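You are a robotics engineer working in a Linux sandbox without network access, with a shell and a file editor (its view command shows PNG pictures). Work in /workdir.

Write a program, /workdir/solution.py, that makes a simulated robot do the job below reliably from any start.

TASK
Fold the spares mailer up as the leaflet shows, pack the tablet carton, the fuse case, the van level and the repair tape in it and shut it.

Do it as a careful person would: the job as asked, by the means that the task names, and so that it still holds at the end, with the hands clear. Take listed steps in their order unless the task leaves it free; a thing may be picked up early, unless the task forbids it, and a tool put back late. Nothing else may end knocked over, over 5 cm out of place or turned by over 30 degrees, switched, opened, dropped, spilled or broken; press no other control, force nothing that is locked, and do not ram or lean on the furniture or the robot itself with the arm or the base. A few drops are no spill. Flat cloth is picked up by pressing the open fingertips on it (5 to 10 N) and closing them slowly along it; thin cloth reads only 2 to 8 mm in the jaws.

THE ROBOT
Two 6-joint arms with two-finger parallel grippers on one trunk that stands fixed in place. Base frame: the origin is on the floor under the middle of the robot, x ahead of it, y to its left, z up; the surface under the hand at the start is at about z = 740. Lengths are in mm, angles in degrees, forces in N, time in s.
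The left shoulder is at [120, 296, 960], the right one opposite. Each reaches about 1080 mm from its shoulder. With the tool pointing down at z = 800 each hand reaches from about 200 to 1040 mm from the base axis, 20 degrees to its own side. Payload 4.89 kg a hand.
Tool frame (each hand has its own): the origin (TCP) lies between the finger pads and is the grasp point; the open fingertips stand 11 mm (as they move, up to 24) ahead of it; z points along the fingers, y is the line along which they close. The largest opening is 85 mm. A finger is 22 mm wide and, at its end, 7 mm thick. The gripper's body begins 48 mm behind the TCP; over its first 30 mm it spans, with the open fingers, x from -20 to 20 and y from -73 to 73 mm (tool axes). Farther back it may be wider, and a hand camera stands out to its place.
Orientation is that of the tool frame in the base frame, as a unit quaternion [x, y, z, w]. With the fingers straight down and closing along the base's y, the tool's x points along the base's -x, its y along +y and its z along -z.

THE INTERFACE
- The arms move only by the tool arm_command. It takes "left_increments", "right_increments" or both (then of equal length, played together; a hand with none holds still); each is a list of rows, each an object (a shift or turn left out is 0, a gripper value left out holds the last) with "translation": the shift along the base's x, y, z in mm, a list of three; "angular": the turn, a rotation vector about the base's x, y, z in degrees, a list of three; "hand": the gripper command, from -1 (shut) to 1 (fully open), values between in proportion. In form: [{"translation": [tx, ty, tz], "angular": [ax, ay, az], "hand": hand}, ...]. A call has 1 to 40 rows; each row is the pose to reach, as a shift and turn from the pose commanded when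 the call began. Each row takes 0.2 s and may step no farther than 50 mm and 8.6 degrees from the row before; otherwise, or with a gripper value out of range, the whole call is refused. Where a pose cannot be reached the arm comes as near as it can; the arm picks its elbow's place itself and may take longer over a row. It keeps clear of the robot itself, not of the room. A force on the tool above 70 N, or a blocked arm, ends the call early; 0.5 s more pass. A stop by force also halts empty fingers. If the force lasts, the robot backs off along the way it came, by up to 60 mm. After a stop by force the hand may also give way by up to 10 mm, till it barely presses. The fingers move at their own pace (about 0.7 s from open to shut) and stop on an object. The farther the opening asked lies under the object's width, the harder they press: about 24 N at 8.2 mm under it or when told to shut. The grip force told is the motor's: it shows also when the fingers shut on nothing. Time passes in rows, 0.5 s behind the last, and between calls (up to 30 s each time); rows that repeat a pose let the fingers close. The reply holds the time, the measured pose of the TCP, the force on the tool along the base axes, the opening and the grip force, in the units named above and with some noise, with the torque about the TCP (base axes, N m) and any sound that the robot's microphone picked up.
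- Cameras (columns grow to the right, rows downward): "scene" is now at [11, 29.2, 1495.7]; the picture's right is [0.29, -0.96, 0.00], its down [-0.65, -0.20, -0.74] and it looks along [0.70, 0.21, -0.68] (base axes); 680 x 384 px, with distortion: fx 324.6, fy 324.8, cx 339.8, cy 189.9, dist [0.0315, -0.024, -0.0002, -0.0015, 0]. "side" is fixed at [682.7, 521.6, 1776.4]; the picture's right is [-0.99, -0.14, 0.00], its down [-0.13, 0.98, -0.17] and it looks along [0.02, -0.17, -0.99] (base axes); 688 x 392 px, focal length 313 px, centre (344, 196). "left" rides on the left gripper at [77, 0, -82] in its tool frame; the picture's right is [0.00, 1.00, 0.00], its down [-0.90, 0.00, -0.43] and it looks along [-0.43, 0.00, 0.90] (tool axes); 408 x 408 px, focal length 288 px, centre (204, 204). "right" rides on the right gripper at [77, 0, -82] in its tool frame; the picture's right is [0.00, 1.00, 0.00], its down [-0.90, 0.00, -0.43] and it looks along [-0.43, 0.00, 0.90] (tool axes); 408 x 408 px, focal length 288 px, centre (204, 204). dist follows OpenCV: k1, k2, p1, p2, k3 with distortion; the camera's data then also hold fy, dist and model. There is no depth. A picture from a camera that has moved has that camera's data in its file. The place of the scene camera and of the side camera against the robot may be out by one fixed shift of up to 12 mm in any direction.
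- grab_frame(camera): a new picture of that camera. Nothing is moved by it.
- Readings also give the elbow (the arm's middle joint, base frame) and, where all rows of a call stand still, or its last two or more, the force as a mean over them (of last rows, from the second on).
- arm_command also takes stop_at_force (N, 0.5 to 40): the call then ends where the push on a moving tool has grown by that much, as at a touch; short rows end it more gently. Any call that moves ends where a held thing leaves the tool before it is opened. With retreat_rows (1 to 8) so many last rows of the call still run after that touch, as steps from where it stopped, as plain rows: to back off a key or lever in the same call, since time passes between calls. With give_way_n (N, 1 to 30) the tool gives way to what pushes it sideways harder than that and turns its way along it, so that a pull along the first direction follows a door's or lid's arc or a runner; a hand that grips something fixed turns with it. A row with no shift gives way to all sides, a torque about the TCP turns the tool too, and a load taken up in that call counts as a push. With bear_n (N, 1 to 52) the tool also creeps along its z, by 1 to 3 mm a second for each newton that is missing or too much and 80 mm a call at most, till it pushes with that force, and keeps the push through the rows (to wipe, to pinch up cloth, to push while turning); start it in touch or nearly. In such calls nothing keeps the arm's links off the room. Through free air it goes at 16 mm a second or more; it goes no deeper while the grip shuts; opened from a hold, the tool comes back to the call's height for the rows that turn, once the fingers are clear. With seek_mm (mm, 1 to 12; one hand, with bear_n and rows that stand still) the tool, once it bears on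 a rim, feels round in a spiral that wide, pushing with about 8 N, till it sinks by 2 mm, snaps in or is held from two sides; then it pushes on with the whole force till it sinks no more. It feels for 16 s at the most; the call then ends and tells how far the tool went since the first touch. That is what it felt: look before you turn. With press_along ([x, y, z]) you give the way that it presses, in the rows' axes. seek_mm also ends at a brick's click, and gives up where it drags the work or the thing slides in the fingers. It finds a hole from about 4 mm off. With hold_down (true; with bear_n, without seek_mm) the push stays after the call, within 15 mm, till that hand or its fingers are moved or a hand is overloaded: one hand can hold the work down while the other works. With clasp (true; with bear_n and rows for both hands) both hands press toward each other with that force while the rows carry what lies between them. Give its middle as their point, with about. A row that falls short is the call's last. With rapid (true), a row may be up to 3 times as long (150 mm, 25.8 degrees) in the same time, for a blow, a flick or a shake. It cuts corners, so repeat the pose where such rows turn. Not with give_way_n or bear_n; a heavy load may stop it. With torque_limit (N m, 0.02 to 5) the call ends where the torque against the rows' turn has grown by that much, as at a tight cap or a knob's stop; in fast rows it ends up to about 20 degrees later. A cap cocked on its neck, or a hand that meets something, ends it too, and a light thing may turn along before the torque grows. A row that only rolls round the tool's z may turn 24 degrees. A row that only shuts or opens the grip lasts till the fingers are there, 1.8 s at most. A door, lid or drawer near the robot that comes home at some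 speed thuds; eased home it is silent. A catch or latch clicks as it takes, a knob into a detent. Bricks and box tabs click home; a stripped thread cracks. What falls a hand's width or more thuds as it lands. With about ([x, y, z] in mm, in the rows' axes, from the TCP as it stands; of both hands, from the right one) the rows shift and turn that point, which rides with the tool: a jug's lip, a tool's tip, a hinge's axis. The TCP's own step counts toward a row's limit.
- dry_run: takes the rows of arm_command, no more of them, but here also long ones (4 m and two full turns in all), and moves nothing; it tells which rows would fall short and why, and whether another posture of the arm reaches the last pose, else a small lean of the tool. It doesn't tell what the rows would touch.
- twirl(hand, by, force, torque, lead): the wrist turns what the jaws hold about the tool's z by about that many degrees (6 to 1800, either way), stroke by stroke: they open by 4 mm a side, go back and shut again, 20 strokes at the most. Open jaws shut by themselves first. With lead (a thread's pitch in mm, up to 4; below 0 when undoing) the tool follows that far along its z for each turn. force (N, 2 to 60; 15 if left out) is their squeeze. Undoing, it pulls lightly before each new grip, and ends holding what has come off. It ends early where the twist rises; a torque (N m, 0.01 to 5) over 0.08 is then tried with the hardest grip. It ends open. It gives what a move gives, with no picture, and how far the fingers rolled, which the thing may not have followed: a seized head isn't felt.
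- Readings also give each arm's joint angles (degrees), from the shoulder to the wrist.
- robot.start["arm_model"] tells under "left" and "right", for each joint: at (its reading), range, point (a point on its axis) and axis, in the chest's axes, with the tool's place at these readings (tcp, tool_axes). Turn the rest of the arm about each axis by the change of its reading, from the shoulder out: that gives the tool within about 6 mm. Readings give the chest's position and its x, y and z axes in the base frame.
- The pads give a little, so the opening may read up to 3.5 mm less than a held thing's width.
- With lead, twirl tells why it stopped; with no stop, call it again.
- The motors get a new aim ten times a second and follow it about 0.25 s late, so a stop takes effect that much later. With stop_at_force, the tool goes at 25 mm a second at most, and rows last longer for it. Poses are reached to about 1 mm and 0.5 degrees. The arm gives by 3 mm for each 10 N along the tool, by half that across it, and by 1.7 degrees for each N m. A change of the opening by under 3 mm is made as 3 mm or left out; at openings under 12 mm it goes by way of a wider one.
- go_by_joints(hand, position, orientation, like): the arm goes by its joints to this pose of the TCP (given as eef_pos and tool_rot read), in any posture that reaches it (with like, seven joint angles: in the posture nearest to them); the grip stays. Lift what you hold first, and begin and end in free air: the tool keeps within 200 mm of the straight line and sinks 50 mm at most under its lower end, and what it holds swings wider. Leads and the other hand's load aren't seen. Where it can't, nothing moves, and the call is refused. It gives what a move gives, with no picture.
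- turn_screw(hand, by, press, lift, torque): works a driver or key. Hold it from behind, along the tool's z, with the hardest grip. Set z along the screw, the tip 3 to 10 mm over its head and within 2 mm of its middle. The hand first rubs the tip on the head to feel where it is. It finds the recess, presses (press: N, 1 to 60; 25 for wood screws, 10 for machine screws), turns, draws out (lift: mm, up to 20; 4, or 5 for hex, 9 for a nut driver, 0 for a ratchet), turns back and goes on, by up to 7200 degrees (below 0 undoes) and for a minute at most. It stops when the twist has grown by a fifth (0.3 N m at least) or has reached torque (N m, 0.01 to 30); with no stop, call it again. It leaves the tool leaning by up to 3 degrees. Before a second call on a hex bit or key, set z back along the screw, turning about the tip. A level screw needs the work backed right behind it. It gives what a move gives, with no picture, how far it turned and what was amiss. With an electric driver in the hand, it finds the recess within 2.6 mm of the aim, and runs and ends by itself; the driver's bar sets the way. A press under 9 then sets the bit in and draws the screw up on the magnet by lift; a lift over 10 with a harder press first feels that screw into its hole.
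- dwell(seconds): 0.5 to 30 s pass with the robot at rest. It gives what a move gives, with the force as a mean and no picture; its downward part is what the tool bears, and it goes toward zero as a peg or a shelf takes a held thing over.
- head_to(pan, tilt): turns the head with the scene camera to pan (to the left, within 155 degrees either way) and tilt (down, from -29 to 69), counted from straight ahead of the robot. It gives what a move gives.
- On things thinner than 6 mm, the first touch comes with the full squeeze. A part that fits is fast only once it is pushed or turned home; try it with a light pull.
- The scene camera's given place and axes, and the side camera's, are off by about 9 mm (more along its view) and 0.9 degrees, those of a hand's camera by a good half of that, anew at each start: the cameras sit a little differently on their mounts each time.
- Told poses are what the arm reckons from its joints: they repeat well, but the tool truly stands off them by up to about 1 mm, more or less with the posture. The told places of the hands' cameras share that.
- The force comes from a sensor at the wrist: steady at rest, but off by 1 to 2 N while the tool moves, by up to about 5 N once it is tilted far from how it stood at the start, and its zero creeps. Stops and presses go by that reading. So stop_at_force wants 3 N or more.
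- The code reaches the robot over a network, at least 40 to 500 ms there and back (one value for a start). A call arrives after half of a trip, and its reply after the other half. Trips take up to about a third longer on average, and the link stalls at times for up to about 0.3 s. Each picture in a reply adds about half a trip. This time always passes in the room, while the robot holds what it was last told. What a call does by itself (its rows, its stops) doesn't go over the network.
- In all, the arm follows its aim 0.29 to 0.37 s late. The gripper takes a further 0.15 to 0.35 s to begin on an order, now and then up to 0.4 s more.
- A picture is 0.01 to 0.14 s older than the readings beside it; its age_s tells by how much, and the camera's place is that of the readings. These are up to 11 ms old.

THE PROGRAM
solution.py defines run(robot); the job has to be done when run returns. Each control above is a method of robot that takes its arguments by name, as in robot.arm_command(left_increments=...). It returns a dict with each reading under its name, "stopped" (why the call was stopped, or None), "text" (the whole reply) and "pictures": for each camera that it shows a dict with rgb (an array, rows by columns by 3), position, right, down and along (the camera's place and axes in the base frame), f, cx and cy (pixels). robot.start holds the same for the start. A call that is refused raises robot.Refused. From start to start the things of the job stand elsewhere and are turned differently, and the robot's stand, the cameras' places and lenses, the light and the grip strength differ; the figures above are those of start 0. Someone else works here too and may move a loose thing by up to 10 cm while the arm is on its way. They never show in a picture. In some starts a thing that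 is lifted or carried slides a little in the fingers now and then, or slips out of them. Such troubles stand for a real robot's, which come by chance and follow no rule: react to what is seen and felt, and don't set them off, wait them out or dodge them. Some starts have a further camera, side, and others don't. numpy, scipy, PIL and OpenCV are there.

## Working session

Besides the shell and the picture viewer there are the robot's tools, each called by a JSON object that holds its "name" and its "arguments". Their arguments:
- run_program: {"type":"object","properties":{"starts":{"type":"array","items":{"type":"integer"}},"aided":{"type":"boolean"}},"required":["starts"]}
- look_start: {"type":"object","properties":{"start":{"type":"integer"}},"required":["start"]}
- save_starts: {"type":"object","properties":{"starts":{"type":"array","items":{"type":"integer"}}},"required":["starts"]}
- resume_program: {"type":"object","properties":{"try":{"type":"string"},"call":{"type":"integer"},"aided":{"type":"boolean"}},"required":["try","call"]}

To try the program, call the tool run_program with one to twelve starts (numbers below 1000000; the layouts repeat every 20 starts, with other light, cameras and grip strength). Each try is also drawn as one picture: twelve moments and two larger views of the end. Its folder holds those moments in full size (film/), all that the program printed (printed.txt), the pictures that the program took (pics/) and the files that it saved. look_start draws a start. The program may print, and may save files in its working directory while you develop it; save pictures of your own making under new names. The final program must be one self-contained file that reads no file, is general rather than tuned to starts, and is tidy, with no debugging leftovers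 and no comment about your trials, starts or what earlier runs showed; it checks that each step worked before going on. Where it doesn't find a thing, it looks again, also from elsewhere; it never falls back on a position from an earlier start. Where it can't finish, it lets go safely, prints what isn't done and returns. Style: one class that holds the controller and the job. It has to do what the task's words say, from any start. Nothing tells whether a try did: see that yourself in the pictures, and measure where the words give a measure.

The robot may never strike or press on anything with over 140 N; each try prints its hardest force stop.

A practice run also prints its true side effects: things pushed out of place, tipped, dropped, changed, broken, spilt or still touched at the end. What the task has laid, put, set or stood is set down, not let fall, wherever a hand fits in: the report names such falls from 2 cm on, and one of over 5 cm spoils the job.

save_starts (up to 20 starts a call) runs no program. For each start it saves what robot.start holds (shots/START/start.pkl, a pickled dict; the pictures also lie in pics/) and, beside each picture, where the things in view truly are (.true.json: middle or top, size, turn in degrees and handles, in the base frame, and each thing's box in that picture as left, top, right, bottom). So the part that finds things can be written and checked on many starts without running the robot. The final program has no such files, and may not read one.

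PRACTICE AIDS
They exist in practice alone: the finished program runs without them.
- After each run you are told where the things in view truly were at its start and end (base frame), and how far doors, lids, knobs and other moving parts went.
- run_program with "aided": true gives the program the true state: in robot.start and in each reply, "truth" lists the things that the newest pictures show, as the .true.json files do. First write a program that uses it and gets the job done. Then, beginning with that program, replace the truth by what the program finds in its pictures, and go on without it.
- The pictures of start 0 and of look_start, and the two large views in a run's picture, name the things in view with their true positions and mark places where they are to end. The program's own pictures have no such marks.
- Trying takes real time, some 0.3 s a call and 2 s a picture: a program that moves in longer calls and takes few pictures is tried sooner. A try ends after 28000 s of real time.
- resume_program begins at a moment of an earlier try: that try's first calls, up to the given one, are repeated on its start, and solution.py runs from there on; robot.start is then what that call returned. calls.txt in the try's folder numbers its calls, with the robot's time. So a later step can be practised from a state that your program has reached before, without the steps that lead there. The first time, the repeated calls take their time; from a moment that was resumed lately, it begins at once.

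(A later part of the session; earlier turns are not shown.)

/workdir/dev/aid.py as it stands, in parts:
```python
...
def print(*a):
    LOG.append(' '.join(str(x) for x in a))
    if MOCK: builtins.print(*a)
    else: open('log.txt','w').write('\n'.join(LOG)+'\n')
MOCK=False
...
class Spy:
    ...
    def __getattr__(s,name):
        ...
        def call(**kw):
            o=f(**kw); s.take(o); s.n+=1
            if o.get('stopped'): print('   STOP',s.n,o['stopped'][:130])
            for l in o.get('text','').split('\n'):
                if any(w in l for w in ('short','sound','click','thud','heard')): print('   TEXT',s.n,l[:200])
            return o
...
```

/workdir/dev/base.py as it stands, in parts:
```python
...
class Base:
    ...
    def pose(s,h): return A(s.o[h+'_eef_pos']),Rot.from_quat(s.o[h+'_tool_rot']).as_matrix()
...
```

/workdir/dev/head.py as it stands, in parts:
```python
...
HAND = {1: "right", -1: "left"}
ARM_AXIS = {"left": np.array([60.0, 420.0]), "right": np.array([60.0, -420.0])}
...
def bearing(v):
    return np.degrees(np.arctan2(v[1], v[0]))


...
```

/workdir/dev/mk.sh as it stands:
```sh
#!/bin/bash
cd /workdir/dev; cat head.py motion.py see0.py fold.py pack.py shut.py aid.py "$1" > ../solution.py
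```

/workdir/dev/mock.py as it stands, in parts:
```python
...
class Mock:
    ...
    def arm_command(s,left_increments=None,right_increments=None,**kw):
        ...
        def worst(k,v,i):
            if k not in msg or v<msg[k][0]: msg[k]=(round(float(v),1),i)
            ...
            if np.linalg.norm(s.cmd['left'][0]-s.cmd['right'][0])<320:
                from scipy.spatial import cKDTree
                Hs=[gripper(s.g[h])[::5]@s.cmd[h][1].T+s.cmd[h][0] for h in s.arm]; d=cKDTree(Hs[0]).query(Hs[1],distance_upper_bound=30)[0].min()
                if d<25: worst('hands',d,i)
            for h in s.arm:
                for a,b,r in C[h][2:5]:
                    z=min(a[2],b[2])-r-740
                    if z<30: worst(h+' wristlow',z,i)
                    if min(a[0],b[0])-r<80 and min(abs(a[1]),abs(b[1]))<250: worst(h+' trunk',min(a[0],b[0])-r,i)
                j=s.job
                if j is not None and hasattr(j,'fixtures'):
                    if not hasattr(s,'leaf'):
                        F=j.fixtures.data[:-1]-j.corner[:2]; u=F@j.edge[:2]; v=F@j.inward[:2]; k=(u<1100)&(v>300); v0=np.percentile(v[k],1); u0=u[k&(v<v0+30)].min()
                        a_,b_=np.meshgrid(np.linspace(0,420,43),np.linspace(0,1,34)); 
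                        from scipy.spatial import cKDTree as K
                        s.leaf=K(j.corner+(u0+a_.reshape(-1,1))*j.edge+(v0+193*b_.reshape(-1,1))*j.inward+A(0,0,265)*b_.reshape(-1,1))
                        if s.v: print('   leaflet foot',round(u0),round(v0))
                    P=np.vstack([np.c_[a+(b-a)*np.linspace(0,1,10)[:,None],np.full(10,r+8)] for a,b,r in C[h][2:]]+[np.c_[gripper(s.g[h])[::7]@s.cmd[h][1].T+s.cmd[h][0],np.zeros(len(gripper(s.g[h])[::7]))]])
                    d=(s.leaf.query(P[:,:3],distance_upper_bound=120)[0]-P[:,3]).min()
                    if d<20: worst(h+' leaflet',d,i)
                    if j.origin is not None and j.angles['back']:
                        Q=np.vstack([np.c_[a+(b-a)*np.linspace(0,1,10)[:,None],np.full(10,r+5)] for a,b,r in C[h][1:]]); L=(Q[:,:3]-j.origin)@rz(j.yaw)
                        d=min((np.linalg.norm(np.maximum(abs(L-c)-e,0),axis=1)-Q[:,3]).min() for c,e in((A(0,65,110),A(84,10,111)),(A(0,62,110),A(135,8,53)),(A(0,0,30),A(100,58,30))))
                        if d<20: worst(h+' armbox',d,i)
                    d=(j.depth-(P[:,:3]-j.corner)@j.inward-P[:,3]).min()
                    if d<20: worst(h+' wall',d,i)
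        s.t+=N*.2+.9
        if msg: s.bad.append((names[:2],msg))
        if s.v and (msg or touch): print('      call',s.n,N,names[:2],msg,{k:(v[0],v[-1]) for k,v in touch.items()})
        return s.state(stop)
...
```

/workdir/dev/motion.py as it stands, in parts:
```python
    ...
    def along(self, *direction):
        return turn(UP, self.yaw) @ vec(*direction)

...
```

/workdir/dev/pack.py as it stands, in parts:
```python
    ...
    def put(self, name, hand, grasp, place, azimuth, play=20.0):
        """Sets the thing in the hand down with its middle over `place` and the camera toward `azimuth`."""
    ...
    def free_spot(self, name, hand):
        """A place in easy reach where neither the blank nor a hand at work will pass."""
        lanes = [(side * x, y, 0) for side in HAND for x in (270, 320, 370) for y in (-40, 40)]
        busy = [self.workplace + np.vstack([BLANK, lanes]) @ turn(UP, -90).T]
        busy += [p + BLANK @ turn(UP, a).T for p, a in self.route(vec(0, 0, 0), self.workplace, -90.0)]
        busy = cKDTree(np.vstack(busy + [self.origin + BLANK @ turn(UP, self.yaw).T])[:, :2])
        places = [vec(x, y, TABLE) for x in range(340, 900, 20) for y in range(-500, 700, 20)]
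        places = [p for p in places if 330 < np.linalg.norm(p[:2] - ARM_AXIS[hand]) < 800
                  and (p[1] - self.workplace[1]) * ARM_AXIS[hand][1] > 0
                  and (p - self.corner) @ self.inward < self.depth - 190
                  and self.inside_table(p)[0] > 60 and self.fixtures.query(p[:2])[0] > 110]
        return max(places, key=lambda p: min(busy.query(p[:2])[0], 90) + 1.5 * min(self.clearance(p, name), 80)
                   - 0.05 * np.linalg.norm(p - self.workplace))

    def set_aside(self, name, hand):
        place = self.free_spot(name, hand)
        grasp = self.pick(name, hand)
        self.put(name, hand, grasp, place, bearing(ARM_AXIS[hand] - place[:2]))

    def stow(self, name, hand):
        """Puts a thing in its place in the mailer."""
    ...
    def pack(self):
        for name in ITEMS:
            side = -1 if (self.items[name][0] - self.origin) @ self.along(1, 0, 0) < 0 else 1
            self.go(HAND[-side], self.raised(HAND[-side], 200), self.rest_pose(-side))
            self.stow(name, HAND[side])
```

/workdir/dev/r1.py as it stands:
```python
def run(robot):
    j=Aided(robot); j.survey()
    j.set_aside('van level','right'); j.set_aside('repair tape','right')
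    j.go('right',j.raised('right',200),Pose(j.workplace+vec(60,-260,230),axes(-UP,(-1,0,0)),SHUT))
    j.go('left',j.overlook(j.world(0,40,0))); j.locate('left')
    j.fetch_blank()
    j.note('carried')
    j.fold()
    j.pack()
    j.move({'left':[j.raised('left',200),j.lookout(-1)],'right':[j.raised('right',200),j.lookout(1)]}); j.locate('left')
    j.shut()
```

```bash
cd /workdir/dev; python3 - <<'E'
s=open('mock.py').read()
s=s.replace("for a,b,r in C[h][1:]]); L=","for a,b,r in C[h][1:5]]); L=")
s=s.replace('''                    if min(a[0],b[0])-r<80 and min(abs(a[1]),abs(b[1]))<250: worst(h+' trunk',min(a[0],b[0])-r,i)''','''                    for w in a+(b-a)*np.linspace(0,1,5)[:,None]:
                        if w[0]-r<100 and abs(w[1])-r<150: worst(h+' trunk',w[0]-r,i)''')
s=s.replace("if s.v and (msg or touch)","touch={k:v for k,v in touch.items() if s.v>2 or not any(w in ' '.join(names) for w in('roll_side','fold_ear','_front_wall','raise_back','slide_out','fetch_blank'))}\n        if 'slide_out' in ' '.join(names): msg.pop('left table',0)\n        if s.v and (msg or touch)")
open('mock.py','w').write(s)
s=open('aid.py').read()
s=s.replace("if o.get('stopped'): print(","if o.get('stopped') and not MOCK: print(")
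open('aid.py','w').write(s)
s=open('pack.py').read()
s=s.replace('''< 800
                  and (p[1] - self.workplace[1]) * ARM_AXIS[hand][1] > 0
''','''< 865
''')
s=s.replace('''        self.put(name, hand, grasp, place, bearing(ARM_AXIS[hand] - place[:2]))
''','''        self.put(name, hand, grasp, place, bearing(ARM_AXIS[hand] - place[:2]))
        if MOCK: print('   aside',name,place,'tilt',round(np.degrees(np.arccos(-grasp.pose.R[2,2]))),grasp[1:])
''')
s=s.replace('''            side = -1 if (self.items[name][0] - self.origin) @ self.along(1, 0, 0) < 0 else 1
''','''            side = min(HAND, key=lambda s: np.linalg.norm(self.items[name][0][:2] - ARM_AXIS[HAND[s]]))
''')
open('pack.py','w').write(s)
E
./mk.sh r1.py; python3 mock.py 2 4 0 2>&1 | cut -c1-230
```

```text
== start 4
table [206.6 270.9 740. ] 0.5 824.0 work [460.  70. 740.]
   leaflet foot 678 389
   aside van level [ 340. -220.  740.] tilt 0 (44.0, True, 0)
   aside repair tape [ 780. -340.  740.] tilt 0 (54.0, True, 0)
      call 33 28 ['fold_ear:439', 'fold:543'] {'hands': (22.0, 27)} {}
   aside fuse case [820. 180. 740.] tilt 37 (44.0, False, 0)
   aside tablet carton [840.  60. 740.] tilt 43 (46.0, False, 180)
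      call 74 23 ['roll_side_wall:520', 'fold:554'] {'right armbox': (8.8, 22)} {}
      call 75 10 ['roll_side_wall:520', 'fold:554'] {'right armbox': (8.2, 1)} {}
      call 76 4 ['roll_side_wall:520', 'fold:554'] {'right armbox': (9.2, 0)} {}
      call 77 2 ['roll_side_wall:520', 'fold:554'] {'right armbox': (8.5, 0)} {}
      call 78 2 ['roll_side_wall:520', 'fold:554'] {'right armbox': (9.2, 0)} {}
      call 79 1 ['let_go:528', 'fold:555'] {'right armbox': (9.2, 0)} {}
      call 80 19 ['let_go:530', 'fold:555'] {'right armbox': (9.2, 0)} {}
      call 81 28 ['fold_ear:439', 'fold:557'] {'right armbox': (9.2, 0)} {}
      call 82 11 ['fold_ear:443', 'fold:557'] {'right armbox': (9.2, 0)} {}
      call 83 10 ['roll_side_wall:511', 'fold:558'] {'right armbox': (10.4, 9)} {}
      call 84 5 ['roll_side_wall:514', 'fold:558'] {'right armbox': (10.4, 4)} {}
      call 85 3 ['roll_side_wall:516', 'fold:558'] {'right armbox': (9.2, 2)} {}
      call 86 23 ['roll_side_wall:520', 'fold:558'] {'right armbox': (9.2, 0), 'left armbox': (8.7, 22)} {}
      call 87 10 ['roll_side_wall:520', 'fold:558'] {'left armbox': (8.0, 0), 'right armbox': (9.2, 0)} {}
      call 88 4 ['roll_side_wall:520', 'fold:558'] {'left armbox': (9.1, 0), 'right armbox': (9.2, 0)} {}
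      call 89 2 ['roll_side_wall:520', 'fold:558'] {'left armbox': (8.4, 0), 'right armbox': (9.2, 0)} {}
      call 90 2 ['roll_side_wall:520', 'fold:558'] {'left armbox': (9.1, 0), 'right armbox': (9.2, 0)} {}
      call 91 1 ['let_go:528', 'fold:559'] {'left armbox': (9.1, 0), 'right armbox': (9.2, 0)} {}
      call 92 7 ['let_go:530', 'fold:559'] {'left armbox': (9.1, 0), 'right armbox': (9.2, 0)} {}
      call 93 1 ['let_go:528', 'fold:560'] {'left armbox': (9.1, 0)} {}
      call 94 7 ['let_go:530', 'fold:560'] {'left armbox': (9.1, 0)} {}
      call 100 18 ['travel:623', 'put:641'] {'left armbox': (7.8, 17)} {}
      call 101 5 ['put:642', 'stow:671'] {'left armbox': (0.9, 1)} {}
      call 102 1 ['touch_down:219', 'put:643'] {'left armbox': (0.9, 0)} {}
      call 103 1 ['put:645', 'stow:671'] {'left armbox': (0.9, 0)} {'l:topL': (0, 0), 'l:inL': (0, 0)}
      call 104 5 ['put:646', 'stow:671'] {'left armbox': (0.9, 0)} {}
      call 110 18 ['travel:623', 'put:641'] {'left armbox': (7.5, 17)} {}
      call 111 5 ['put:642', 'stow:671'] {'left armbox': (0.9, 1)} {}
      call 112 1 ['touch_down:219', 'put:643'] {'left armbox': (0.9, 0)} {}
      call 113 1 ['put:645', 'stow:671'] {'left armbox': (0.9, 0)} {'l:topR': (0, 0), 'l:inR': (0, 0)}
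      call 114 5 ['put:646', 'stow:671'] {'left armbox': (0.9, 0)} {}
      call 120 17 ['travel:623', 'put:641'] {'right armbox': (17.5, 16)} {}
      call 121 5 ['put:642', 'stow:671'] {'right armbox': (1.0, 2)} {}
      call 122 1 ['touch_down:219', 'put:643'] {'right armbox': (1.0, 0)} {}
      call 123 1 ['put:645', 'stow:671'] {'right armbox': (1.0, 0)} {}
      call 124 5 ['put:646', 'stow:671'] {'right armbox': (1.0, 0)} {}
      call 130 20 ['travel:623', 'put:641'] {'right armbox': (17.6, 19)} {}
      call 131 5 ['put:642', 'stow:671'] {'right armbox': (1.0, 2)} {}
      call 132 1 ['touch_down:219', 'put:643'] {'right armbox': (1.0, 0)} {}
      call 133 1 ['put:645', 'stow:671'] {'right armbox': (1.0, 0)} {}
      call 134 5 ['put:646', 'stow:671'] {'right armbox': (1.0, 0)} {}
      call 137 1 ['fold_tuck_flap:721', 'shut:762'] {} {'l:lid': (0, 0), 'l:wingL': (0, 0)}
      call 139 16 ['crease_flap:703', 'fold_tuck_flap:725'] {} {'r:tuck': (12, 14)}
      call 141 7 ['crease_flap:707', 'fold_tuck_flap:725'] {} {'r:tuck': (4, 6), 'r:lid': (6, 6)}
      call 142 7 ['crease_flap:711', 'fold_tuck_flap:725'] {} {'r:tuck': (0, 0)}
      call 146 1 ['shut:764'] {} {'r:front': (0, 0)}
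      call 150 32 ['crease_flap:703', 'fold_wing:732'] {} {'l:wingL': (24, 31)}
      call 152 7 ['crease_flap:707', 'fold_wing:732'] {} {'l:wingL': (1, 6)}
      call 153 7 ['crease_flap:711', 'fold_wing:732'] {} {'l:wingL': (0, 1)}
      call 159 1 ['shut:772'] {} {'l:front': (0, 0)}
      call 161 32 ['crease_flap:703', 'fold_wing:732'] {} {'r:wingR': (24, 31)}
      call 163 7 ['crease_flap:707', 'fold_wing:732'] {} {'r:wingR': (1, 6)}
      call 164 7 ['crease_flap:711', 'fold_wing:732'] {} {'r:wingR': (0, 1)}
      call 168 32 ['shut_lid:744', 'shut:777'] {} {'r:tuck': (29, 31), 'r:lid': (31, 31)}
      call 169 8 ['shut_lid:748', 'shut:777'] {} {'r:lid': (0, 6), 'r:tuck': (0, 7)}
      call 170 8 ['shut_lid:748', 'shut:777'] {} {'r:tuck': (0, 4)}
calls 175 t 524
== start 0
table [237.9  44.6 740. ] 46.0 852.0 work [520.   0. 740.]
   leaflet foot 391 513
   aside van level [ 660. -240.  740.] tilt 0 (44.0, True, 180)
   aside repair tape [ 780. -220.  740.] tilt 0 (54.0, True, 0)
      call 26 21 ['pinch_overhang:398', 'fetch_blank:408'] {'left wristlow': (28.2, 20)} {}
      call 27 1 ['pinch_overhang:399', 'fetch_blank:408'] {'left wristlow': (28.2, 0)} {}
      call 33 28 ['fold_ear:439', 'fold:543'] {'hands': (22.0, 27)} {}
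   aside fuse case [660. 240. 740.] tilt 0 (44.0, True, 180)
   aside tablet carton [780. 220. 740.] tilt 43 (46.0, False, -20)
      call 74 23 ['roll_side_wall:520', 'fold:554'] {'right armbox': (8.7, 22)} {}
      call 75 10 ['roll_side_wall:520', 'fold:554'] {'right armbox': (8.1, 1)} {}
      call 76 4 ['roll_side_wall:520', 'fold:554'] {'right armbox': (9.1, 0)} {}
      call 77 2 ['roll_side_wall:520', 'fold:554'] {'right armbox': (8.4, 0)} {}
      call 78 2 ['roll_side_wall:520', 'fold:554'] {'right armbox': (9.1, 0)} {}
      call 79 1 ['let_go:528', 'fold:555'] {'right armbox': (9.1, 0)} {}
      call 80 19 ['let_go:530', 'fold:555'] {'right armbox': (9.1, 0)} {}
      call 81 28 ['fold_ear:439', 'fold:557'] {'right armbox': (9.1, 0)} {}
      call 82 11 ['fold_ear:443', 'fold:557'] {'right armbox': (9.1, 0)} {}
      call 83 10 ['roll_side_wall:511', 'fold:558'] {'right armbox': (10.3, 9)} {}
      call 84 5 ['roll_side_wall:514', 'fold:558'] {'right armbox': (10.3, 4)} {}
      call 85 3 ['roll_side_wall:516', 'fold:558'] {'right armbox': (9.1, 2)} {}
      call 86 23 ['roll_side_wall:520', 'fold:558'] {'right armbox': (9.1, 0), 'left armbox': (8.8, 22)} {}
      call 87 10 ['roll_side_wall:520', 'fold:558'] {'left armbox': (8.1, 0), 'right armbox': (9.1, 0)} {}
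      call 88 4 ['roll_side_wall:520', 'fold:558'] {'left armbox': (9.2, 0), 'right armbox': (9.1, 0)} {}
      call 89 2 ['roll_side_wall:520', 'fold:558'] {'left armbox': (8.5, 1), 'right armbox': (9.1, 0)} {}
      call 90 2 ['roll_side_wall:520', 'fold:558'] {'left armbox': (9.2, 0), 'right armbox': (9.1, 0)} {}
      call 91 1 ['let_go:528', 'fold:559'] {'left armbox': (9.2, 0), 'right armbox': (9.1, 0)} {}
      call 92 7 ['let_go:530', 'fold:559'] {'left armbox': (9.2, 0), 'right armbox': (9.1, 0)} {}
      call 93 1 ['let_go:528', 'fold:560'] {'left armbox': (9.2, 0)} {}
      call 94 7 ['let_go:530', 'fold:560'] {'left armbox': (9.2, 0)} {}
      call 100 16 ['travel:623', 'put:641'] {'left armbox': (7.9, 15)} {}
      call 101 5 ['put:642', 'stow:671'] {'left armbox': (1.0, 1)} {}
      call 102 1 ['touch_down:219', 'put:643'] {'left armbox': (1.0, 0)} {}
      call 103 1 ['put:645', 'stow:671'] {'left armbox': (1.0, 0)} {'l:topL': (0, 0), 'l:inL': (0, 0)}
      call 104 5 ['put:646', 'stow:671'] {'left armbox': (1.0, 0)} {}
      call 110 16 ['travel:623', 'put:641'] {'left armbox': (7.6, 15)} {}
      call 111 5 ['put:642', 'stow:671'] {'left armbox': (1.0, 1)} {}
      call 112 1 ['touch_down:219', 'put:643'] {'left armbox': (1.0, 0)} {}
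      call 113 1 ['put:645', 'stow:671'] {'left armbox': (1.0, 0)} {'l:topR': (0, 0), 'l:inR': (0, 0)}
      call 114 5 ['put:646', 'stow:671'] {'left armbox': (1.0, 0)} {}
      call 120 16 ['travel:623', 'put:641'] {'right armbox': (17.4, 15)} {}
      call 121 5 ['put:642', 'stow:671'] {'right armbox': (0.9, 2)} {}
      call 122 1 ['touch_down:219', 'put:643'] {'right armbox': (0.9, 0)} {}
      call 123 1 ['put:645', 'stow:671'] {'right armbox': (0.9, 0)} {}
      call 124 5 ['put:646', 'stow:671'] {'right armbox': (0.9, 0)} {}
      call 130 16 ['travel:623', 'put:641'] {'right armbox': (17.5, 15)} {}
      call 131 5 ['put:642', 'stow:671'] {'right armbox': (0.9, 2)} {}
      call 132 1 ['touch_down:219', 'put:643'] {'right armbox': (1.0, 0)} {}
      call 133 1 ['put:645', 'stow:671'] {'right armbox': (1.0, 0)} {}
      call 134 5 ['put:646', 'stow:671'] {'right armbox': (0.9, 0)} {}
      call 137 1 ['fold_tuck_flap:721', 'shut:762'] {} {'l:lid': (0, 0), 'l:wingL': (0, 0)}
      call 139 16 ['crease_flap:703', 'fold_tuck_flap:725'] {} {'r:tuck': (12, 14)}
      call 141 7 ['crease_flap:707', 'fold_tuck_flap:725'] {} {'r:tuck': (4, 6), 'r:lid': (6, 6)}
      call 142 7 ['crease_flap:711', 'fold_tuck_flap:725'] {} {'r:tuck': (0, 0)}
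      call 146 1 ['shut:764'] {} {'r:front': (0, 0)}
      call 150 32 ['crease_flap:703', 'fold_wing:732'] {} {'l:wingL': (24, 31)}
      call 152 7 ['crease_flap:707', 'fold_wing:732'] {} {'l:wingL': (1, 6)}
      call 153 7 ['crease_flap:711', 'fold_wing:732'] {} {'l:wingL': (0, 1)}
      call 159 1 ['shut:772'] {} {'l:front': (0, 0)}
      call 161 32 ['crease_flap:703', 'fold_wing:732'] {} {'r:wingR': (24, 31)}
      call 163 7 ['crease_flap:707', 'fold_wing:732'] {} {'r:wingR': (1, 6)}
      call 164 7 ['crease_flap:711', 'fold_wing:732'] {} {'r:wingR': (0, 1)}
      call 168 32 ['shut_lid:744', 'shut:777'] {} {'r:tuck': (29, 31), 'r:lid': (31, 31)}
      call 169 8 ['shut_lid:748', 'shut:777'] {} {'r:lid': (0, 6), 'r:tuck': (0, 7)}
      call 170 8 ['shut_lid:748', 'shut:777'] {} {'r:tuck': (0, 4)}
calls 175 t 519
```

{"name": "run_program", "arguments": {"starts": [4,0], "aided": true}}

```text
start 4: the program ran to its end; ended at 637 s after 283 calls; force stops 0; side effects: none; picture: runs/018_start4/film.png
truly, at the start (base frame, mm): spares mailer middle [779.0, 151.0, 741.0], turned -173.0 degrees; tablet carton middle [1025.0, -16.0, 749.0], turned 1.0 degrees; spares mailer inside top [779.0, 147.0, 743.0], turned -173.0 degrees; fuse case middle [1059.0, 198.0, 749.0], turned 129.0 degrees; van level middle [467.0, 126.0, 748.0], turned -37.0 degrees; repair tape middle [583.0, -121.0, 749.0], turned -21.0 degrees; spares mailer right front ear middle [649.0, 220.0, 741.0], turned to -0.0 degrees (shut 90.0, open 0.0); leaflet middle [740.0, -310.0, 873.0], turned -178.0 degrees; spares mailer right lid wing middle [692.0, -31.0, 741.0], turned to 0.0 degrees (shut 90.0, open 0.0); spares mailer front wall middle [768.0, 236.0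, 741.0], turned to 0.0 degrees (shut 90.0, open 0.0); spares mailer right outer wall middle [652.0, 136.0, 741.0], turned to -0.0 degrees (shut 90.0, open 0.0); spares mailer right wall top middle [620.0, 132.0, 741.0], turned to 0.0 degrees (shut 90.0, open 0.0); spares mailer right back ear middle [670.0, 53.0, 741.0], turned to 0.0 degrees (shut 90.0, open 0.0); spares mailer right inner wall middle [588.0, 128.0, 741.0], turned to 0.0 degrees (shut 90.0, open 0.0); spares mailer tuck flap middle [810.0, -96.0, 741.0], turned to -0.0 degrees (shut 90.0, open 0.0); spares mailer lid middle [800.0, -17.0, 741.0], turned to -0.0 degrees (shut 90.0, open 0.0)
truly, at the end (base frame, mm): spares mailer middle [500.0, 63.0, 741.0], turned -92.0 degrees; tablet carton middle [490.0, 98.0, 752.0], turned -2.0 degrees; spares mailer inside top [504.0, 63.0, 743.0], turned -92.0 degrees; fuse case middle [518.0, 30.0, 752.0], turned 172.0 degrees; van level middle [481.0, 106.0, 770.0], turned 174.0 degrees; repair tape middle [477.0, 37.0, 765.0], turned -54.0 degrees; spares mailer left lid wing middle [553.0, 170.0, 855.0], turned to 0.5 degrees (shut 90.0, open 0.0); spares mailer left wall top middle [503.0, 159.0, 800.0], turned to 81.9 degrees (shut 90.0, open 0.0); spares mailer left front ear middle [472.0, 160.0, 769.0], turned to 89.5 degrees (shut 90.0, open 0.0); spares mailer left outer wall middle [503.0, 162.0, 771.0], turned to 89.6 degrees (shut 90.0, open 0.0); spares mailer left inner wall middle [503.0, 155.0, 772.0], turned to 97.3 degrees (shut 90.0, open 0.0); spares mailer tuck flap middle [518.0, 63.0, 906.0], turned to 86.9 degrees (shut 90.0, open 0.0); spares mailer left back ear middle [535.0, 158.0, 769.0], turned to 89.5 degrees (shut 90.0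, open 0.0); spares mailer right lid wing middle [546.0, -46.0, 855.0], turned to 0.7 degrees (shut 90.0, open 0.0); spares mailer lid middle [550.0, 62.0, 854.0], turned to 7.7 degrees (shut 90.0, open 0.0); spares mailer right wall top middle [497.0, -32.0, 800.0], turned to 81.7 degrees (shut 90.0, open 0.0)
truly, parts that move: spares mailer right front ear turns from 90 (shut) to 0 (open) degrees: -0 at the start, -13.4 to 169.6 on the way, 89.5 at the end; spares mailer right lid wing turns from 90 (shut) to 0 (open) degrees: 0 at the start, 0 to 0.9 on the way, 0.7 at the end; spares mailer front wall turns from 90 (shut) to 0 (open) degrees: 0 at the start, 0 to 142.8 on the way, 89.9 at the end; spares mailer right outer wall turns from 90 (shut) to 0 (open) degrees: -0 at the start, -0 to 90.3 on the way, 89.6 at the end; spares mailer right wall top turns from 90 (shut) to 0 (open) degrees: 0 at the start, 0 to 98 on the way, 81.7 at the end; spares mailer right back ear turns from 90 (shut) to 0 (open) degrees: 0 at the start, 0 to 156.7 on the way, 89.5 at the end; spares mailer right inner wall turns from 90 (shut) to 0 (open) degrees: 0 at the start, 0 to 109 on the way, 97.6 at the end; spares mailer tuck flap turns from 90 (shut) to 0 (open) degrees: -0 at the start, -0 to 146 on the way, 86.9 at the end

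start 0: the program ran to its end; ended at 571 s after 285 calls; force stops 0; side effects: none; picture: runs/018_start0/film.png
truly, at the start (base frame, mm): spares mailer middle [752.0, 404.0, 741.0], turned -103.0 degrees; tablet carton middle [1110.0, 373.0, 749.0], turned -134.0 degrees; spares mailer inside top [755.0, 403.0, 743.0], turned -103.0 degrees; fuse case middle [925.0, 605.0, 749.0], turned 14.0 degrees; van level middle [775.0, 108.0, 748.0], turned 84.0 degrees; repair tape middle [590.0, 99.0, 749.0], turned 19.0 degrees; spares mailer left front ear middle [697.0, 540.0, 741.0], turned to -0.0 degrees (shut 90.0, open 0.0); spares mailer front wall middle [669.0, 423.0, 741.0], turned to 0.0 degrees (shut 90.0, open 0.0); spares mailer left outer wall middle [781.0, 528.0, 741.0], turned to -0.0 degrees (shut 90.0, open 0.0); spares mailer left wall top middle [788.0, 559.0, 741.0], turned to 0.0 degrees (shut 90.0, open 0.0); spares mailer left inner wall middle [796.0, 590.0, 741.0], turned to 0.0 degrees (shut 90.0, open 0.0); spares mailer right front ear middle [642.0, 307.0, 741.0], turned to -0.0 degrees (shut 90.0, open 0.0); spares mailer left back ear middle [861.0, 501.0, 741.0], turned to 0.0 degrees (shut 90.0, open 0.0); spares mailer right outer wall middle [722.0, 280.0, 741.0], turned to -0.0 degrees (shut 90.0, open 0.0); spares mailer back wall middle [835.0, 384.0, 741.0], turned to -0.0 degrees (shut 90.0, open 0.0); spares mailer right wall top middle [715.0, 248.0, 741.0], turned to 0.0 degrees (shut 90.0, open 0.0)
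truly, at the end (base frame, mm): spares mailer middle [672.0, 186.0, 756.0], turned -112.0 degrees; tablet carton middle [697.0, 210.0, 763.0], turned 157.0 degrees; spares mailer inside top [676.0, 184.0, 756.0], turned -112.0 degrees; fuse case middle [645.0, 247.0, 749.0], turned -18.0 degrees; van level middle [523.0, 46.0, 748.0], turned -9.0 degrees; repair tape middle [767.0, -224.0, 749.0], turned -5.0 degrees; spares mailer left wall top middle [721.0, 269.0, 812.0], turned to 80.6 degrees (shut 90.0, open 0.0); spares mailer left lid wing middle [790.0, 255.0, 851.0], turned to -1.3 degrees (shut 90.0, open 0.0); spares mailer left front ear middle [685.0, 283.0, 791.0], turned to 89.5 degrees (shut 90.0, open 0.0); spares mailer left outer wall middle [715.0, 275.0, 784.0], turned to 89.6 degrees (shut 90.0, open 0.0); spares mailer left inner wall middle [713.0, 268.0, 785.0], turned to 98.6 degrees (shut 90.0, open 0.0); spares mailer right lid wing middle [709.0, 54.0, 852.0], turned to 0.9 degrees (shut 90.0, open 0.0); spares mailer right wall top middle [650.0, 92.0, 812.0], turned to 80.6 degrees (shut 90.0, open 0.0); spares mailer tuck flap middle [739.0, 159.0, 911.0], turned to 87.3 degrees (shut 90.0, open 0.0); spares mailer left back ear middle [743.0, 260.0, 775.0], turned to 89.5 degrees (shut 90.0, open 0.0); spares mailer right front ear middle [615.0, 106.0, 791.0], turned to 89.5 degrees (shut 90.0, open 0.0)
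truly, parts that move: spares mailer left front ear turns from 90 (shut) to 0 (open) degrees: -0 at the start, -10.3 to 158.7 on the way, 89.5 at the end; spares mailer front wall turns from 90 (shut) to 0 (open) degrees: 0 at the start, 0 to 141.3 on the way, 89.1 at the end; spares mailer left outer wall turns from 90 (shut) to 0 (open) degrees: -0 at the start, -0 to 90.1 on the way, 89.6 at the end; spares mailer left wall top turns from 90 (shut) to 0 (open) degrees: 0 at the start, 0 to 98.1 on the way, 80.6 at the end; spares mailer left inner wall turns from 90 (shut) to 0 (open) degrees: 0 at the start, 0 to 108.8 on the way, 98.6 at the end; spares mailer right front ear turns from 90 (shut) to 0 (open) degrees: -0 at the start, -10.3 to 172 on the way, 89.5 at the end; spares mailer left back ear turns from 90 (shut) to 0 (open) degrees: 0 at the start, -0.1 to 160.5 on the way, 89.5 at the end; spares mailer right outer wall turns from 90 (shut) to 0 (open) degrees: -0 at the start, -0 to 90.3 on the way, 89.6 at the end
```

```bash
cd /workdir; sed -n '/side 23/,$p' runs/018_start4/log.txt | cut -c1-200 | sed 's/rfe=90 //;s/lfe=90 //;s/rbe=90 //;s/lbe=90 //;s/row=90 //;s/low=90 //;s/the force on the tool changed by as much as was asked.*//'; echo; sed -n '/picked tablet/,$p' runs/018_start0/log.txt | grep -v "side \|ear\|tipped\|under" | cut -c1-170 | sed 's/rfe=90 //;s/lfe=90 //;s/rbe=90 //;s/lbe=90 //;s/row=90 //;s/low=90 //;s/the force on the tool changed by as much as was asked.*//' | head -40
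```

```text
112 t281 side 23: off [0. 0. 1.] 0 tilt 0 riw=48 rwt=98 row=89 rbe=91 rfe=91 lwt=1 lfe=94 | L [ 0. -2. 13.] 3.2 R [1. 1. 2.] 35.6
114 t285 side 33: off [ 1. -0.  1.] 0 tilt 0 rwt=71 riw=109 lwt=1 | L [ 0. -3. 13.] 3.2 R [-3.  1. 14.] 9.4
   TEXT 115 heard: click, click
116 t288 side 37: off [ 1. -0.  1.] 0 tilt 0 rwt=80 riw=100 lfe=94 | L [ 1. -3. 12.] 3.2 R [-5. -1. 26.] 9.7
118 t290 side 39: off [ 1. -0.  1.] 0 tilt 0 riw=99 rwt=81 lfe=94 lwt=1 | L [ 1. -2. 12.] 3.2 R [-5. -1. 29.] 9.7
120 t292 side 41: off [ 1. -0.  1.] 0 tilt 0 riw=99 rwt=81 lfe=94 lwt=1 | L [ 1. -3. 12.] 3.2 R [1. 2. 8.] 9.7
121 t292 squeezed: off [ 1. -0.  1.] 0 tilt 0 riw=99 rwt=81 lfe=94 lwt=1 | L [ 1. -3. 12.] 3.2 R [1. 2. 8.] 9.7
124 t300 locate: off [ 1. -0.  2.] 0 tilt 0 riw=99 rwt=81 back=90 front=88 | L [1. 0. 0.] 29.9 R [0. 1. 8.] 9.7
127 t312 ear held: off [ 1. -0.  2.] 0 tilt 0 riw=99 rwt=81 lbe=160 lfe=94 back=90 lwt=1 | L [-1.  0.  0.] 0.0 R [-0. -1. 10.] 9.7
130 t316 ear: off [ 1. -0.  2.] 0 tilt 0 riw=99 rwt=81 back=90 front=88 | L [0. 0. 0.] 0.0 R [ 0. -0.  8.] 9.7
132 t320 tipped: off [ 2.  1. 15.] 0 tilt 8 riw=99 rwt=81 liw=1 lwt=1 back=90 front=88 | L [ 1. -1.  1.] 0.0 R [1. 0. 7.] 9.7
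136 t325 under: off [1. 1. 3.] 0 tilt 1 riw=99 rwt=81 liw=6 lwt=7 low=13 back=90 | L [ 1. -0. -0.] 0.0 R [-2. -2. 12.] 9.7
138 t332 side 23: off [0. 1. 1.] 0 tilt 0 riw=99 liw=47 rwt=82 lwt=98 low=89 lfe=92 lbe=93 | L [ 1. -1.  3.] 35.6 R [-2. -1. 14.] 9.7
140 t335 side 33: off [0. 1. 1.] 0 tilt 0 lwt=71 riw=99 rwt=82 liw=109 | L [-2.  1. 12.] 9.4 R [-0.  0. 13.] 9.7
   TEXT 141 heard: click, click
142 t338 side 37: off [0. 1. 1.] 0 tilt 0 lwt=80 riw=99 rwt=82 liw=100 | L [-6.  2. 30.] 9.7 R [ 1.  1. 10.] 9.7
144 t340 side 39: off [0. 1. 1.] 0 tilt 0 riw=99 lwt=81 liw=99 rwt=82 | L [-7.  3. 34.] 9.7 R [2. 1. 8.] 9.7
146 t342 side 41: off [0. 1. 1.] 0 tilt 0 riw=99 lwt=82 liw=99 rwt=82 | L [ 0.  2. 15.] 9.7 R [0. 0. 9.] 9.7
147 t342 squeezed: off [0. 1. 1.] 0 tilt 0 riw=99 lwt=82 liw=99 rwt=82 | L [ 0.  2. 15.] 9.7 R [0. 0. 9.] 9.7
152 t353 locate: off [0. 1. 1.] 0 tilt 0 lwt=82 rwt=81 liw=98 riw=98 | L [ 0. -1.  0.] 36.4 R [ 0. -0. -1.] 36.4
153 t353 locate: off [0. 0. 1.] 0 tilt 0 lwt=82 rwt=81 liw=98 riw=98 | L [ 0. -1.  0.] 36.4 R [ 0. -0. -1.] 36.4
159 t366 picked tablet carton: off [0. 0. 1.] 0 tilt 0 rwt=81 riw=98 back=90 | L [-0.  0. -1.] 45.4 R [ 0. -1. -0.] 0.0
   STOP 162 stopped in row 3 (left hand): 
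162 t375 set tablet carton: off [-1. 23.  2.] 0 tilt 0 front=89 liw=98 lwt=82 back=87 riw=98 | L [1. 0. 2.] 45.4 R [ 0. -0. -1.] 0.0
165 t379 stowed tablet carton: off [-2. 23.  2.] 0 tilt 0 tuck=79 lid=5 lwt=82 front=89 liw=98 back=89 | L [0. 1. 0.] 53.3 R [ 0. -1. -1.] 0.0
171 t392 picked fuse case: off [-2. 23.  1.] 0 tilt 0 rwt=81 back=89 riw=98 lid=5 tuck=79 | L [ 0.  0. -0.] 43.9 R [ 0. -0. -0.] 0.0
   STOP 174 stopped in row 2 (left hand): 
174 t400 set fuse case: off [ 0. 29.  2.] 1 tilt 0 front=89 riw=98 rwt=81 back=89 lid=2 liw=98 | L [0. 0. 2.] 43.9 R [-0. -1. -1.] 0.0
177 t404 stowed fuse case: off [ 2. 48.  1.] 2 tilt 0 tuck=80 lid=6 front=89 rwt=82 riw=98 back=89 | L [-0.  0. -0.] 50.8 R [-0. -1. -1.] 0.0
183 t418 picked van level: off [ 2. 48.  1.] 2 tilt 0 rwt=82 riw=98 lwt=82 front=89 | L [ 1.  0. -0.] 0.0 R [ 0. -1. -1.] 43.9
   STOP 186 stopped in row 2 (right hand): 
186 t426 set van level: off [ 2. 48.  1.] 2 tilt 0 front=88 lwt=82 liw=98 back=89 lid=9 tuck=124 | L [ 0. -0.  1.] 0.0 R [ 2. -0.  2.] 43.9
189 t430 stowed van level: off [ 2. 48.  1.] 2 tilt 0 tuck=87 lid=6 lwt=82 front=89 liw=98 back=89 | L [ 0. -0.  0.] 0.0 R [-0. -1. -1.] 50.8
195 t444 picked repair tape: off [ 2. 48.  1.] 2 tilt 0 lwt=82 liw=98 tuck=87 lid=6 front=89 | L [ 0. -1.  0.] 0.0 R [ 0. -1. -1.] 46.4
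   STOP 198 stopped in row 2 (right hand): 
198 t453 set repair tape: off [ 2. 44.  1.] 1 tilt 0 front=88 rwt=82 riw=98 back=89 lid=8 tuck=126 | L [ 1. -0. -0.] 0.0 R [-0. -0.  0.] 45.7
201 t457 stowed repair tape: off [ 2. 44.  1.] 1 tilt 0 tuck=87 lid=5 rwt=82 front=89 riw=98 back=89 | L [ 1. -0.  0.] 0.0 R [-0. -1. -1.] 61.2
203 t461 locate: off [ 2. 44.  1.] 1 tilt 0 tuck=87 lwt=82 rwt=82 liw=98 riw=98 | L [ 1. -0.  0.] 0.0 R [-0. -0. -1.] 0.0
207 t469 lid pinched: off [0. 3. 2.] -1 tilt 0 lw=1 lwt=82 tuck=87 liw=98 back=89 | L [ 0. -1.  1.] 3.2 R [-1. -1. -1.] 0.0
210 t477 flap begun: off [1. 5. 1.] 0 tilt 0 tuck=87 lwt=82 liw=98 back=89 | L [ 1. -1.  1.] 2.9 R [-0. -1. -0.] 30.2
212 t480 flap half: off [1. 5. 2.] 0 tilt 0 tuck=98 lid=1 lwt=82 liw=98 back=89 | L [ 1. -0.  1.] 3.2 R [-1. -0.  1.] 47.5
215 t488 flap squeezed: off [1. 6. 3.] 1 tilt 1 tuck=146 lid=3 lwt=82 liw=98 back=89 | L [ 7. -0.  0.] 2.9 R [-8. -4. 18.] 15.5
217 t491 flap free: off [2. 6. 2.] 1 tilt 0 tuck=87 lwt=82 lid=1 liw=98 back=89 front=89 | L [ 1. -0.  1.] 2.9 R [-0. -0. -1.] 47.5
   TEXT 224 left hand out of reach, approached as far as the arm can: row 12 (row 12: joint 6 at its end (1 is at the shoulder); short by 1.0 mm and 7.0 degrees)
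226 t514 flap begun: off [ 1. -0.  1.] 0 tilt 0 front=90 riw=98 rwt=82 lwt=82 liw=97 | L [ 1. -0. -0.] 28.1 R [ 1. -2.  9.] 3.2
228 t517 flap half: off [ 3. -0.  2.] -1 tilt 0 lw=3 front=90 lwt=82 riw=98 rwt=82 liw=97 | L [2. 5. 0.] 49.0 R [ 1. -3. 10.] 3.2
231 t525 flap squeezed: off [24. -3.  7.] -11 tilt 3 front=91 lw=10 lwt=82 liw=97 riw=98 rwt=82 | L [17. 19.  0.] 17.6 R [-15. -20.  10.] 6.8
233 t528 flap free: off [ 9. -2.  3.] 0 tilt 1 front=90 lw=2 riw=98 rwt=82 back=91 liw=97 | L [ 1. -1.  0.] 46.4 R [-2. -2.  2.] 3.2
237 t539 locate: off [14. -1.  1.] -1 tilt 0 tuck=68 lwt=82 rwt=82 lid=5 liw=97 | L [-0.  0.  0.] 0.0 R [-1. -1. -0.] 29.9
   TEXT 242 right hand out of reach, approached as far as the arm can: row 12 (row 12: joint 6 at its end (1 is at the shoulder); short by 2.0 mm and 4.0 degrees)
243 t554 flap begun: off [0. 0. 1.] 0 tilt 0 front=90 liw=97 lwt=82 back=90 lid=8 riw=98 rwt=82 | L [-2. -2. 38.] 0.0 R [-1. -1. -1.] 14.0
245 t557 flap half: off [0. 0. 1.] 0 tilt 0 front=90 liw=97 lwt=82 back=90 lid=8 riw=98 | L [-2. -2. 38.] 0.0 R [-1. -1. -1.] 46.4
248 t565 flap squeezed: off [0. 0. 1.] 0 tilt 0 front=90 liw=97 lwt=82 back=90 lid=8 riw=98 | L [-2. -1. 38.] 0.0 R [-1. -1. -1.] 14.4
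   TEXT 249 right hand out of reach, approached as far as the arm can: row 7 (row 7: joint 6 at its end (1 is at the shoulder); short by 18.0 mm and 0.0 degrees)
250 t569 flap free: off [0. 0. 1.] 0 tilt 0 front=90 liw=97 lwt=82 back=90 lid=8 riw=98 rwt=82 | L [-2. -1. 38.] 0.0 R [-1. -1. -1.] 46.4
254 t578 locate: off [-10.  -2.   1.] -2 tilt 0 rwt=82 tuck=87 riw=98 lid=8 lwt=82 | L [-1.  1. -0.] 0.0 R [-1. -1. -1.] 46.4
   TEXT 255 right hand out of reach, approached as far as the arm can: row 1 (row 1: joint 6 at its end (1 is at the shoulder); short by 5.0 mm and 8.0 degrees)
257 t581 straddled: off [0. 0. 1.] 0 tilt 0 rwt=82 tuck=87 riw=98 lid=8 lwt=82 | L [-1.  1.  0.] 0.0 R [-1. -1. -2.] 0.0
260 t585 lid 70: off [0. 0. 1.] 0 tilt 0 rwt=82 riw=98 tuck=87 lid=8 lwt=82 | L [-1.  1. -0.] 0.0 R [-1. -1. -2.] 33.8
263 t588 lid 50: off [0. 0. 1.] 0 tilt 0 rwt=82 riw=98 tuck=87 lid=8 lwt=82 | L [-1.  1.  0.] 0.0 R [-2. -1. -2.] 33.8
266 t592 lid 35: off [0. 0. 1.] 0 tilt 0 rwt=82 riw=98 tuck=87 lid=8 front=90 | L [-1.  1. -0.] 0.0 R [-4. -1. -2.] 33.8
   TEXT 267 right hand out of reach, approached as far as the arm can: row 1 (row 1: joint 6 at its end (1 is at the shoulder); short by 7.0 mm and 4.0 degrees)
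269 t594 lid 22: off [0. 0. 1.] 0 tilt 0 rwt=82 riw=98 tuck=87 lid=8 front=90 | L [-1.  1. -0.] 0.0 R [-4. -1. -2.] 33.8
272 t601 lid down: off [0. 0. 1.] 0 tilt 0 rwt=82 riw=98 tuck=87 lid=8 front=90 | L [-1.  1. -0.] 0.0 R [-2. -1. -2.] 65.9
276 t608 lid pressed: off [0. 0. 1.] 0 tilt 0 rwt=82 riw=98 tuck=87 lid=8 front=90 | L [-1.  1. -0.] 0.0 R [-1. -1. -1.] 65.9
279 t613 released: off [0. 0. 1.] 0 tilt 0 lwt=82 liw=97 tuck=87 lid=8 rwt=82 | L [-1.  1. -0.] 0.0 R [-1. -1. -2.] 0.0
283 t635 later: off [0. 0. 1.] 0 tilt 0 lwt=82 liw=97 tuck=87 lid=8 rwt=82 | L [-1.  1. -0.] 0.0 R [-1. -1. -2.] 0.0

66 t159 picked tablet carton: off [0. 0. 2.] 0 tilt 0 rfe=100 front=84 | L [ 1. -1.  0.] 50.8 R [-0.  0.  0.] 0.0
   STOP 69 stopped in row 3 (left hand): 
69 t166 set tablet carton: off [0. 0. 2.] 0 tilt 0  | L [ 2. -3.  2.] 50.5 R [-0. -0. -0.] 0.0
74 t173 locate: off [0. 0. 2.] 0 tilt 0 lfe=-1 rfe=100 front=84 | L [ 1. -1.  0.] 0.0 R [-0. -0.  0.] 0.0
89 t204 back pinched: off [ 6. -2. 55.] 0 tilt 15 front=86 rfe=100 row=2 lfe=92 | L [ 3. -1.  2.] 2.9 R [1. 1. 0.] 2.9
92 t210 back up: off [ 7. -2. 57.] 0 tilt 15 front=89 rfe=100 lfe=92 back=90 | L [ 1. -3.  2.] 3.2 R [ 2.  2. -1.] 2.9
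95 t213 back set: off [-1. -1.  2.] 0 tilt 0 front=90 rfe=100 lfe=92 back=89 | L [-0. -5. 12.] 3.2 R [2. 2. 0.] 2.9
98 t219 locate: off [-1.  0.  2.] 0 tilt 0 lfe=92 back=89 front=84 | L [ 2. -4. 11.] 3.2 R [-0.  0. -0.] 36.0
121 t256 squeezed: off [-0. -1.  1.] 0 tilt 0 riw=100 rwt=80 lfe=92 lwt=1 | L [ 3. -4. 14.] 3.2 R [2. 0. 5.] 9.6
124 t263 locate: off [-0. -1.  1.] 0 tilt 0 riw=100 rwt=80 back=90 front=88 | L [ 2. -1.  0.] 29.9 R [ 0. -1.  7.] 9.6
147 t298 squeezed: off [-1.  0.  1.] 0 tilt 0 liw=109 riw=100 rwt=81 lwt=71 | L [ 2. -3.  6.] 13.6 R [-1.  6.  9.] 9.6
152 t307 locate: off [-1. -1.  1.] 0 tilt 0 lwt=74 rwt=81 liw=105 | L [ 1. -1.  0.] 36.5 R [-0. -0.  0.] 36.5
153 t307 locate: off [0. 0. 1.] 0 tilt 0 lwt=74 rwt=81 liw=105 | L [ 1. -1.  0.] 36.5 R [-0. -0.  0.] 36.5
159 t319 picked tablet carton: off [0. 0. 1.] 0 tilt 0 rwt=81 back=89 riw=99 | L [ 0. -0. -1.] 45.2 R [-0.  0.  0.] 0.0
   STOP 162 stopped in row 3 (left hand): 
162 t326 set tablet carton: off [-1.  3.  2.] 0 tilt 0 liw=104 back=83 front=87 lwt=76 lid=-5 riw=99 | L [0. 0. 3.] 45.2 R [-0. -0.  0.] 0.0
165 t330 stowed tablet carton: off [-1. 51. 55.] -2 tilt 10 front=88 lwt=76 liw=103 back=85 rwt=81 | L [ 0.  0. -1.] 53.1 R [-0. -0. -0.] 0.0
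   STOP 171 stopped in row 3 (left hand): the held thing left the tool; the commanded pose is now the measured one
172 t343 picked fuse case: off [-178.  197.   23.] -16 tilt 5 front=91 liw=99 lwt=81 back=89 lid=2 riw=99 | L [ 0.  0. 21.] 37.7 R [ 0. -0.  0
   STOP 173 stopped in row 3 (left hand): the held thing left the tool; the commanded pose is now the measured one
176 t351 set fuse case: off [-189.  176.   19.] -12 tilt 18 riw=99 rwt=81 front=90 back=89 lid=2 tuck=69 | L [ 1. -0.  0.] 31.3 R [-0. -0.  0.] 0.0
179 t354 stowed fuse case: off [-189.  176.   19.] -12 tilt 18 rwt=81 riw=99 front=90 back=89 lid=2 tuck=69 | L [ 1. -0.  0.] 51.3 R [ 0. -0. -0.] 0.
185 t365 picked van level: off [-189.  176.   19.] -12 tilt 18 front=90 rwt=81 riw=99 lwt=81 liw=99 | L [ 1. -1. -0.] 0.0 R [-0. -0. -1.] 44.1
188 t373 set van level: off [-189.  176.   19.] -12 tilt 18 riw=99 rwt=81 front=90 back=89 lid=2 | L [ 0. -1.  0.] 0.0 R [ 0. -0.  0.] 44.1
191 t376 stowed van level: off [-189.  176.   19.] -12 tilt 18 rwt=81 riw=99 front=90 tuck=69 lid=2 back=89 | L [ 1. -1.  0.] 0.0 R [-0.  0. -0.] 51.
197 t387 picked repair tape: off [-189.  176.   19.] -12 tilt 18 front=90 rwt=81 riw=99 lwt=81 liw=99 | L [ 1. -1.  0.] 0.0 R [-0. -0. -1.] 42
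200 t394 set repair tape: off [-189.  176.   19.] -12 tilt 18 riw=99 rwt=81 front=90 back=89 lid=2 | L [ 2. -0.  0.] 0.0 R [0. 0. 0.] 42.0
203 t397 stowed repair tape: off [-189.  176.   19.] -12 tilt 18 rwt=81 riw=99 front=90 tuck=69 lid=2 | L [ 2. -1.  0.] 0.0 R [-0.  0. -0.] 60
205 t400 locate: off [-189.  176.   19.] -12 tilt 18 front=90 rwt=81 riw=99 tuck=69 lid=2 | L [ 2. -1.  0.] 0.0 R [ 0. -0.  0.] 0.0
209 t408 lid pinched: off [ 19. -16.  27.] -1 tilt 27 lwt=81 liw=99 tuck=69 lid=2 rwt=81 | L [ 4. -1.  1.] 0.0 R [-0. -0. -0.] 0.0
   TEXT 211 right hand out of reach, approached as far as the arm can: row 2 (row 2: joint 3 at its end (1 is at the shoulder); short by 10.0 mm and 3.0 degrees)
212 t412 flap begun: off [ 19. -16.  27.] -1 tilt 27 lwt=81 liw=99 tuck=69 lid=2 back=89 front=90 | L [ 3. -1.  1.] 0.0 R [-1. -0. -0.] 13.9
214 t414 flap half: off [ 19. -16.  27.] -1 tilt 27 lwt=81 liw=99 tuck=69 lid=2 back=89 front=90 | L [ 3. -1.  2.] 0.0 R [-0.  0.  0.] 46.4
217 t422 flap squeezed: off [ 19. -16.  27.] -1 tilt 27 lwt=81 tuck=69 liw=99 lid=2 front=90 back=89 | L [ 3. -1.  2.] 0.0 R [-0. -0.  0.] 8.1
   TEXT 218 right hand out of reach, approached as far as the arm can: row 7 (row 7: joint 3 at its end (1 is at the shoulder); short by 11.0 mm and 0.0 degrees)
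219 t424 flap free: off [ 19. -16.  27.] -1 tilt 27 lwt=81 liw=99 tuck=69 lid=2 back=89 front=90 | L [ 3. -1.  2.] 0.0 R [ 0. -0. -0.] 47.3
228 t447 flap begun: off [ 18. -18.  27.] -2 tilt 27 lw=-2 lwt=81 front=90 liw=99 riw=99 rwt=81 | L [ 3. -1.  1.] 28.1 R [-0. -1. -0.] 0.0
230 t449 flap half: off [ 17. -14.  23.] -7 tilt 22 lw=-2 lwt=81 liw=99 front=90 rwt=81 riw=99 | L [ 3. -1.  1.] 47.6 R [ 0. -1.  0.] 0.0
233 t456 flap squeezed: off [ 17. -14.  22.] -7 tilt 22 lw=-2 lwt=81 liw=99 front=90 rwt=81 riw=99 | L [ 2. -1.  1.] 13.9 R [-0. -1.  0.] 0.0
235 t459 flap free: off [ 17. -14.  22.] -7 tilt 22 lw=-2 front=90 rwt=81 riw=99 lwt=81 liw=99 | L [ 2. -2.  0.] 46.7 R [ 0. -0. -0.] 0.0
```

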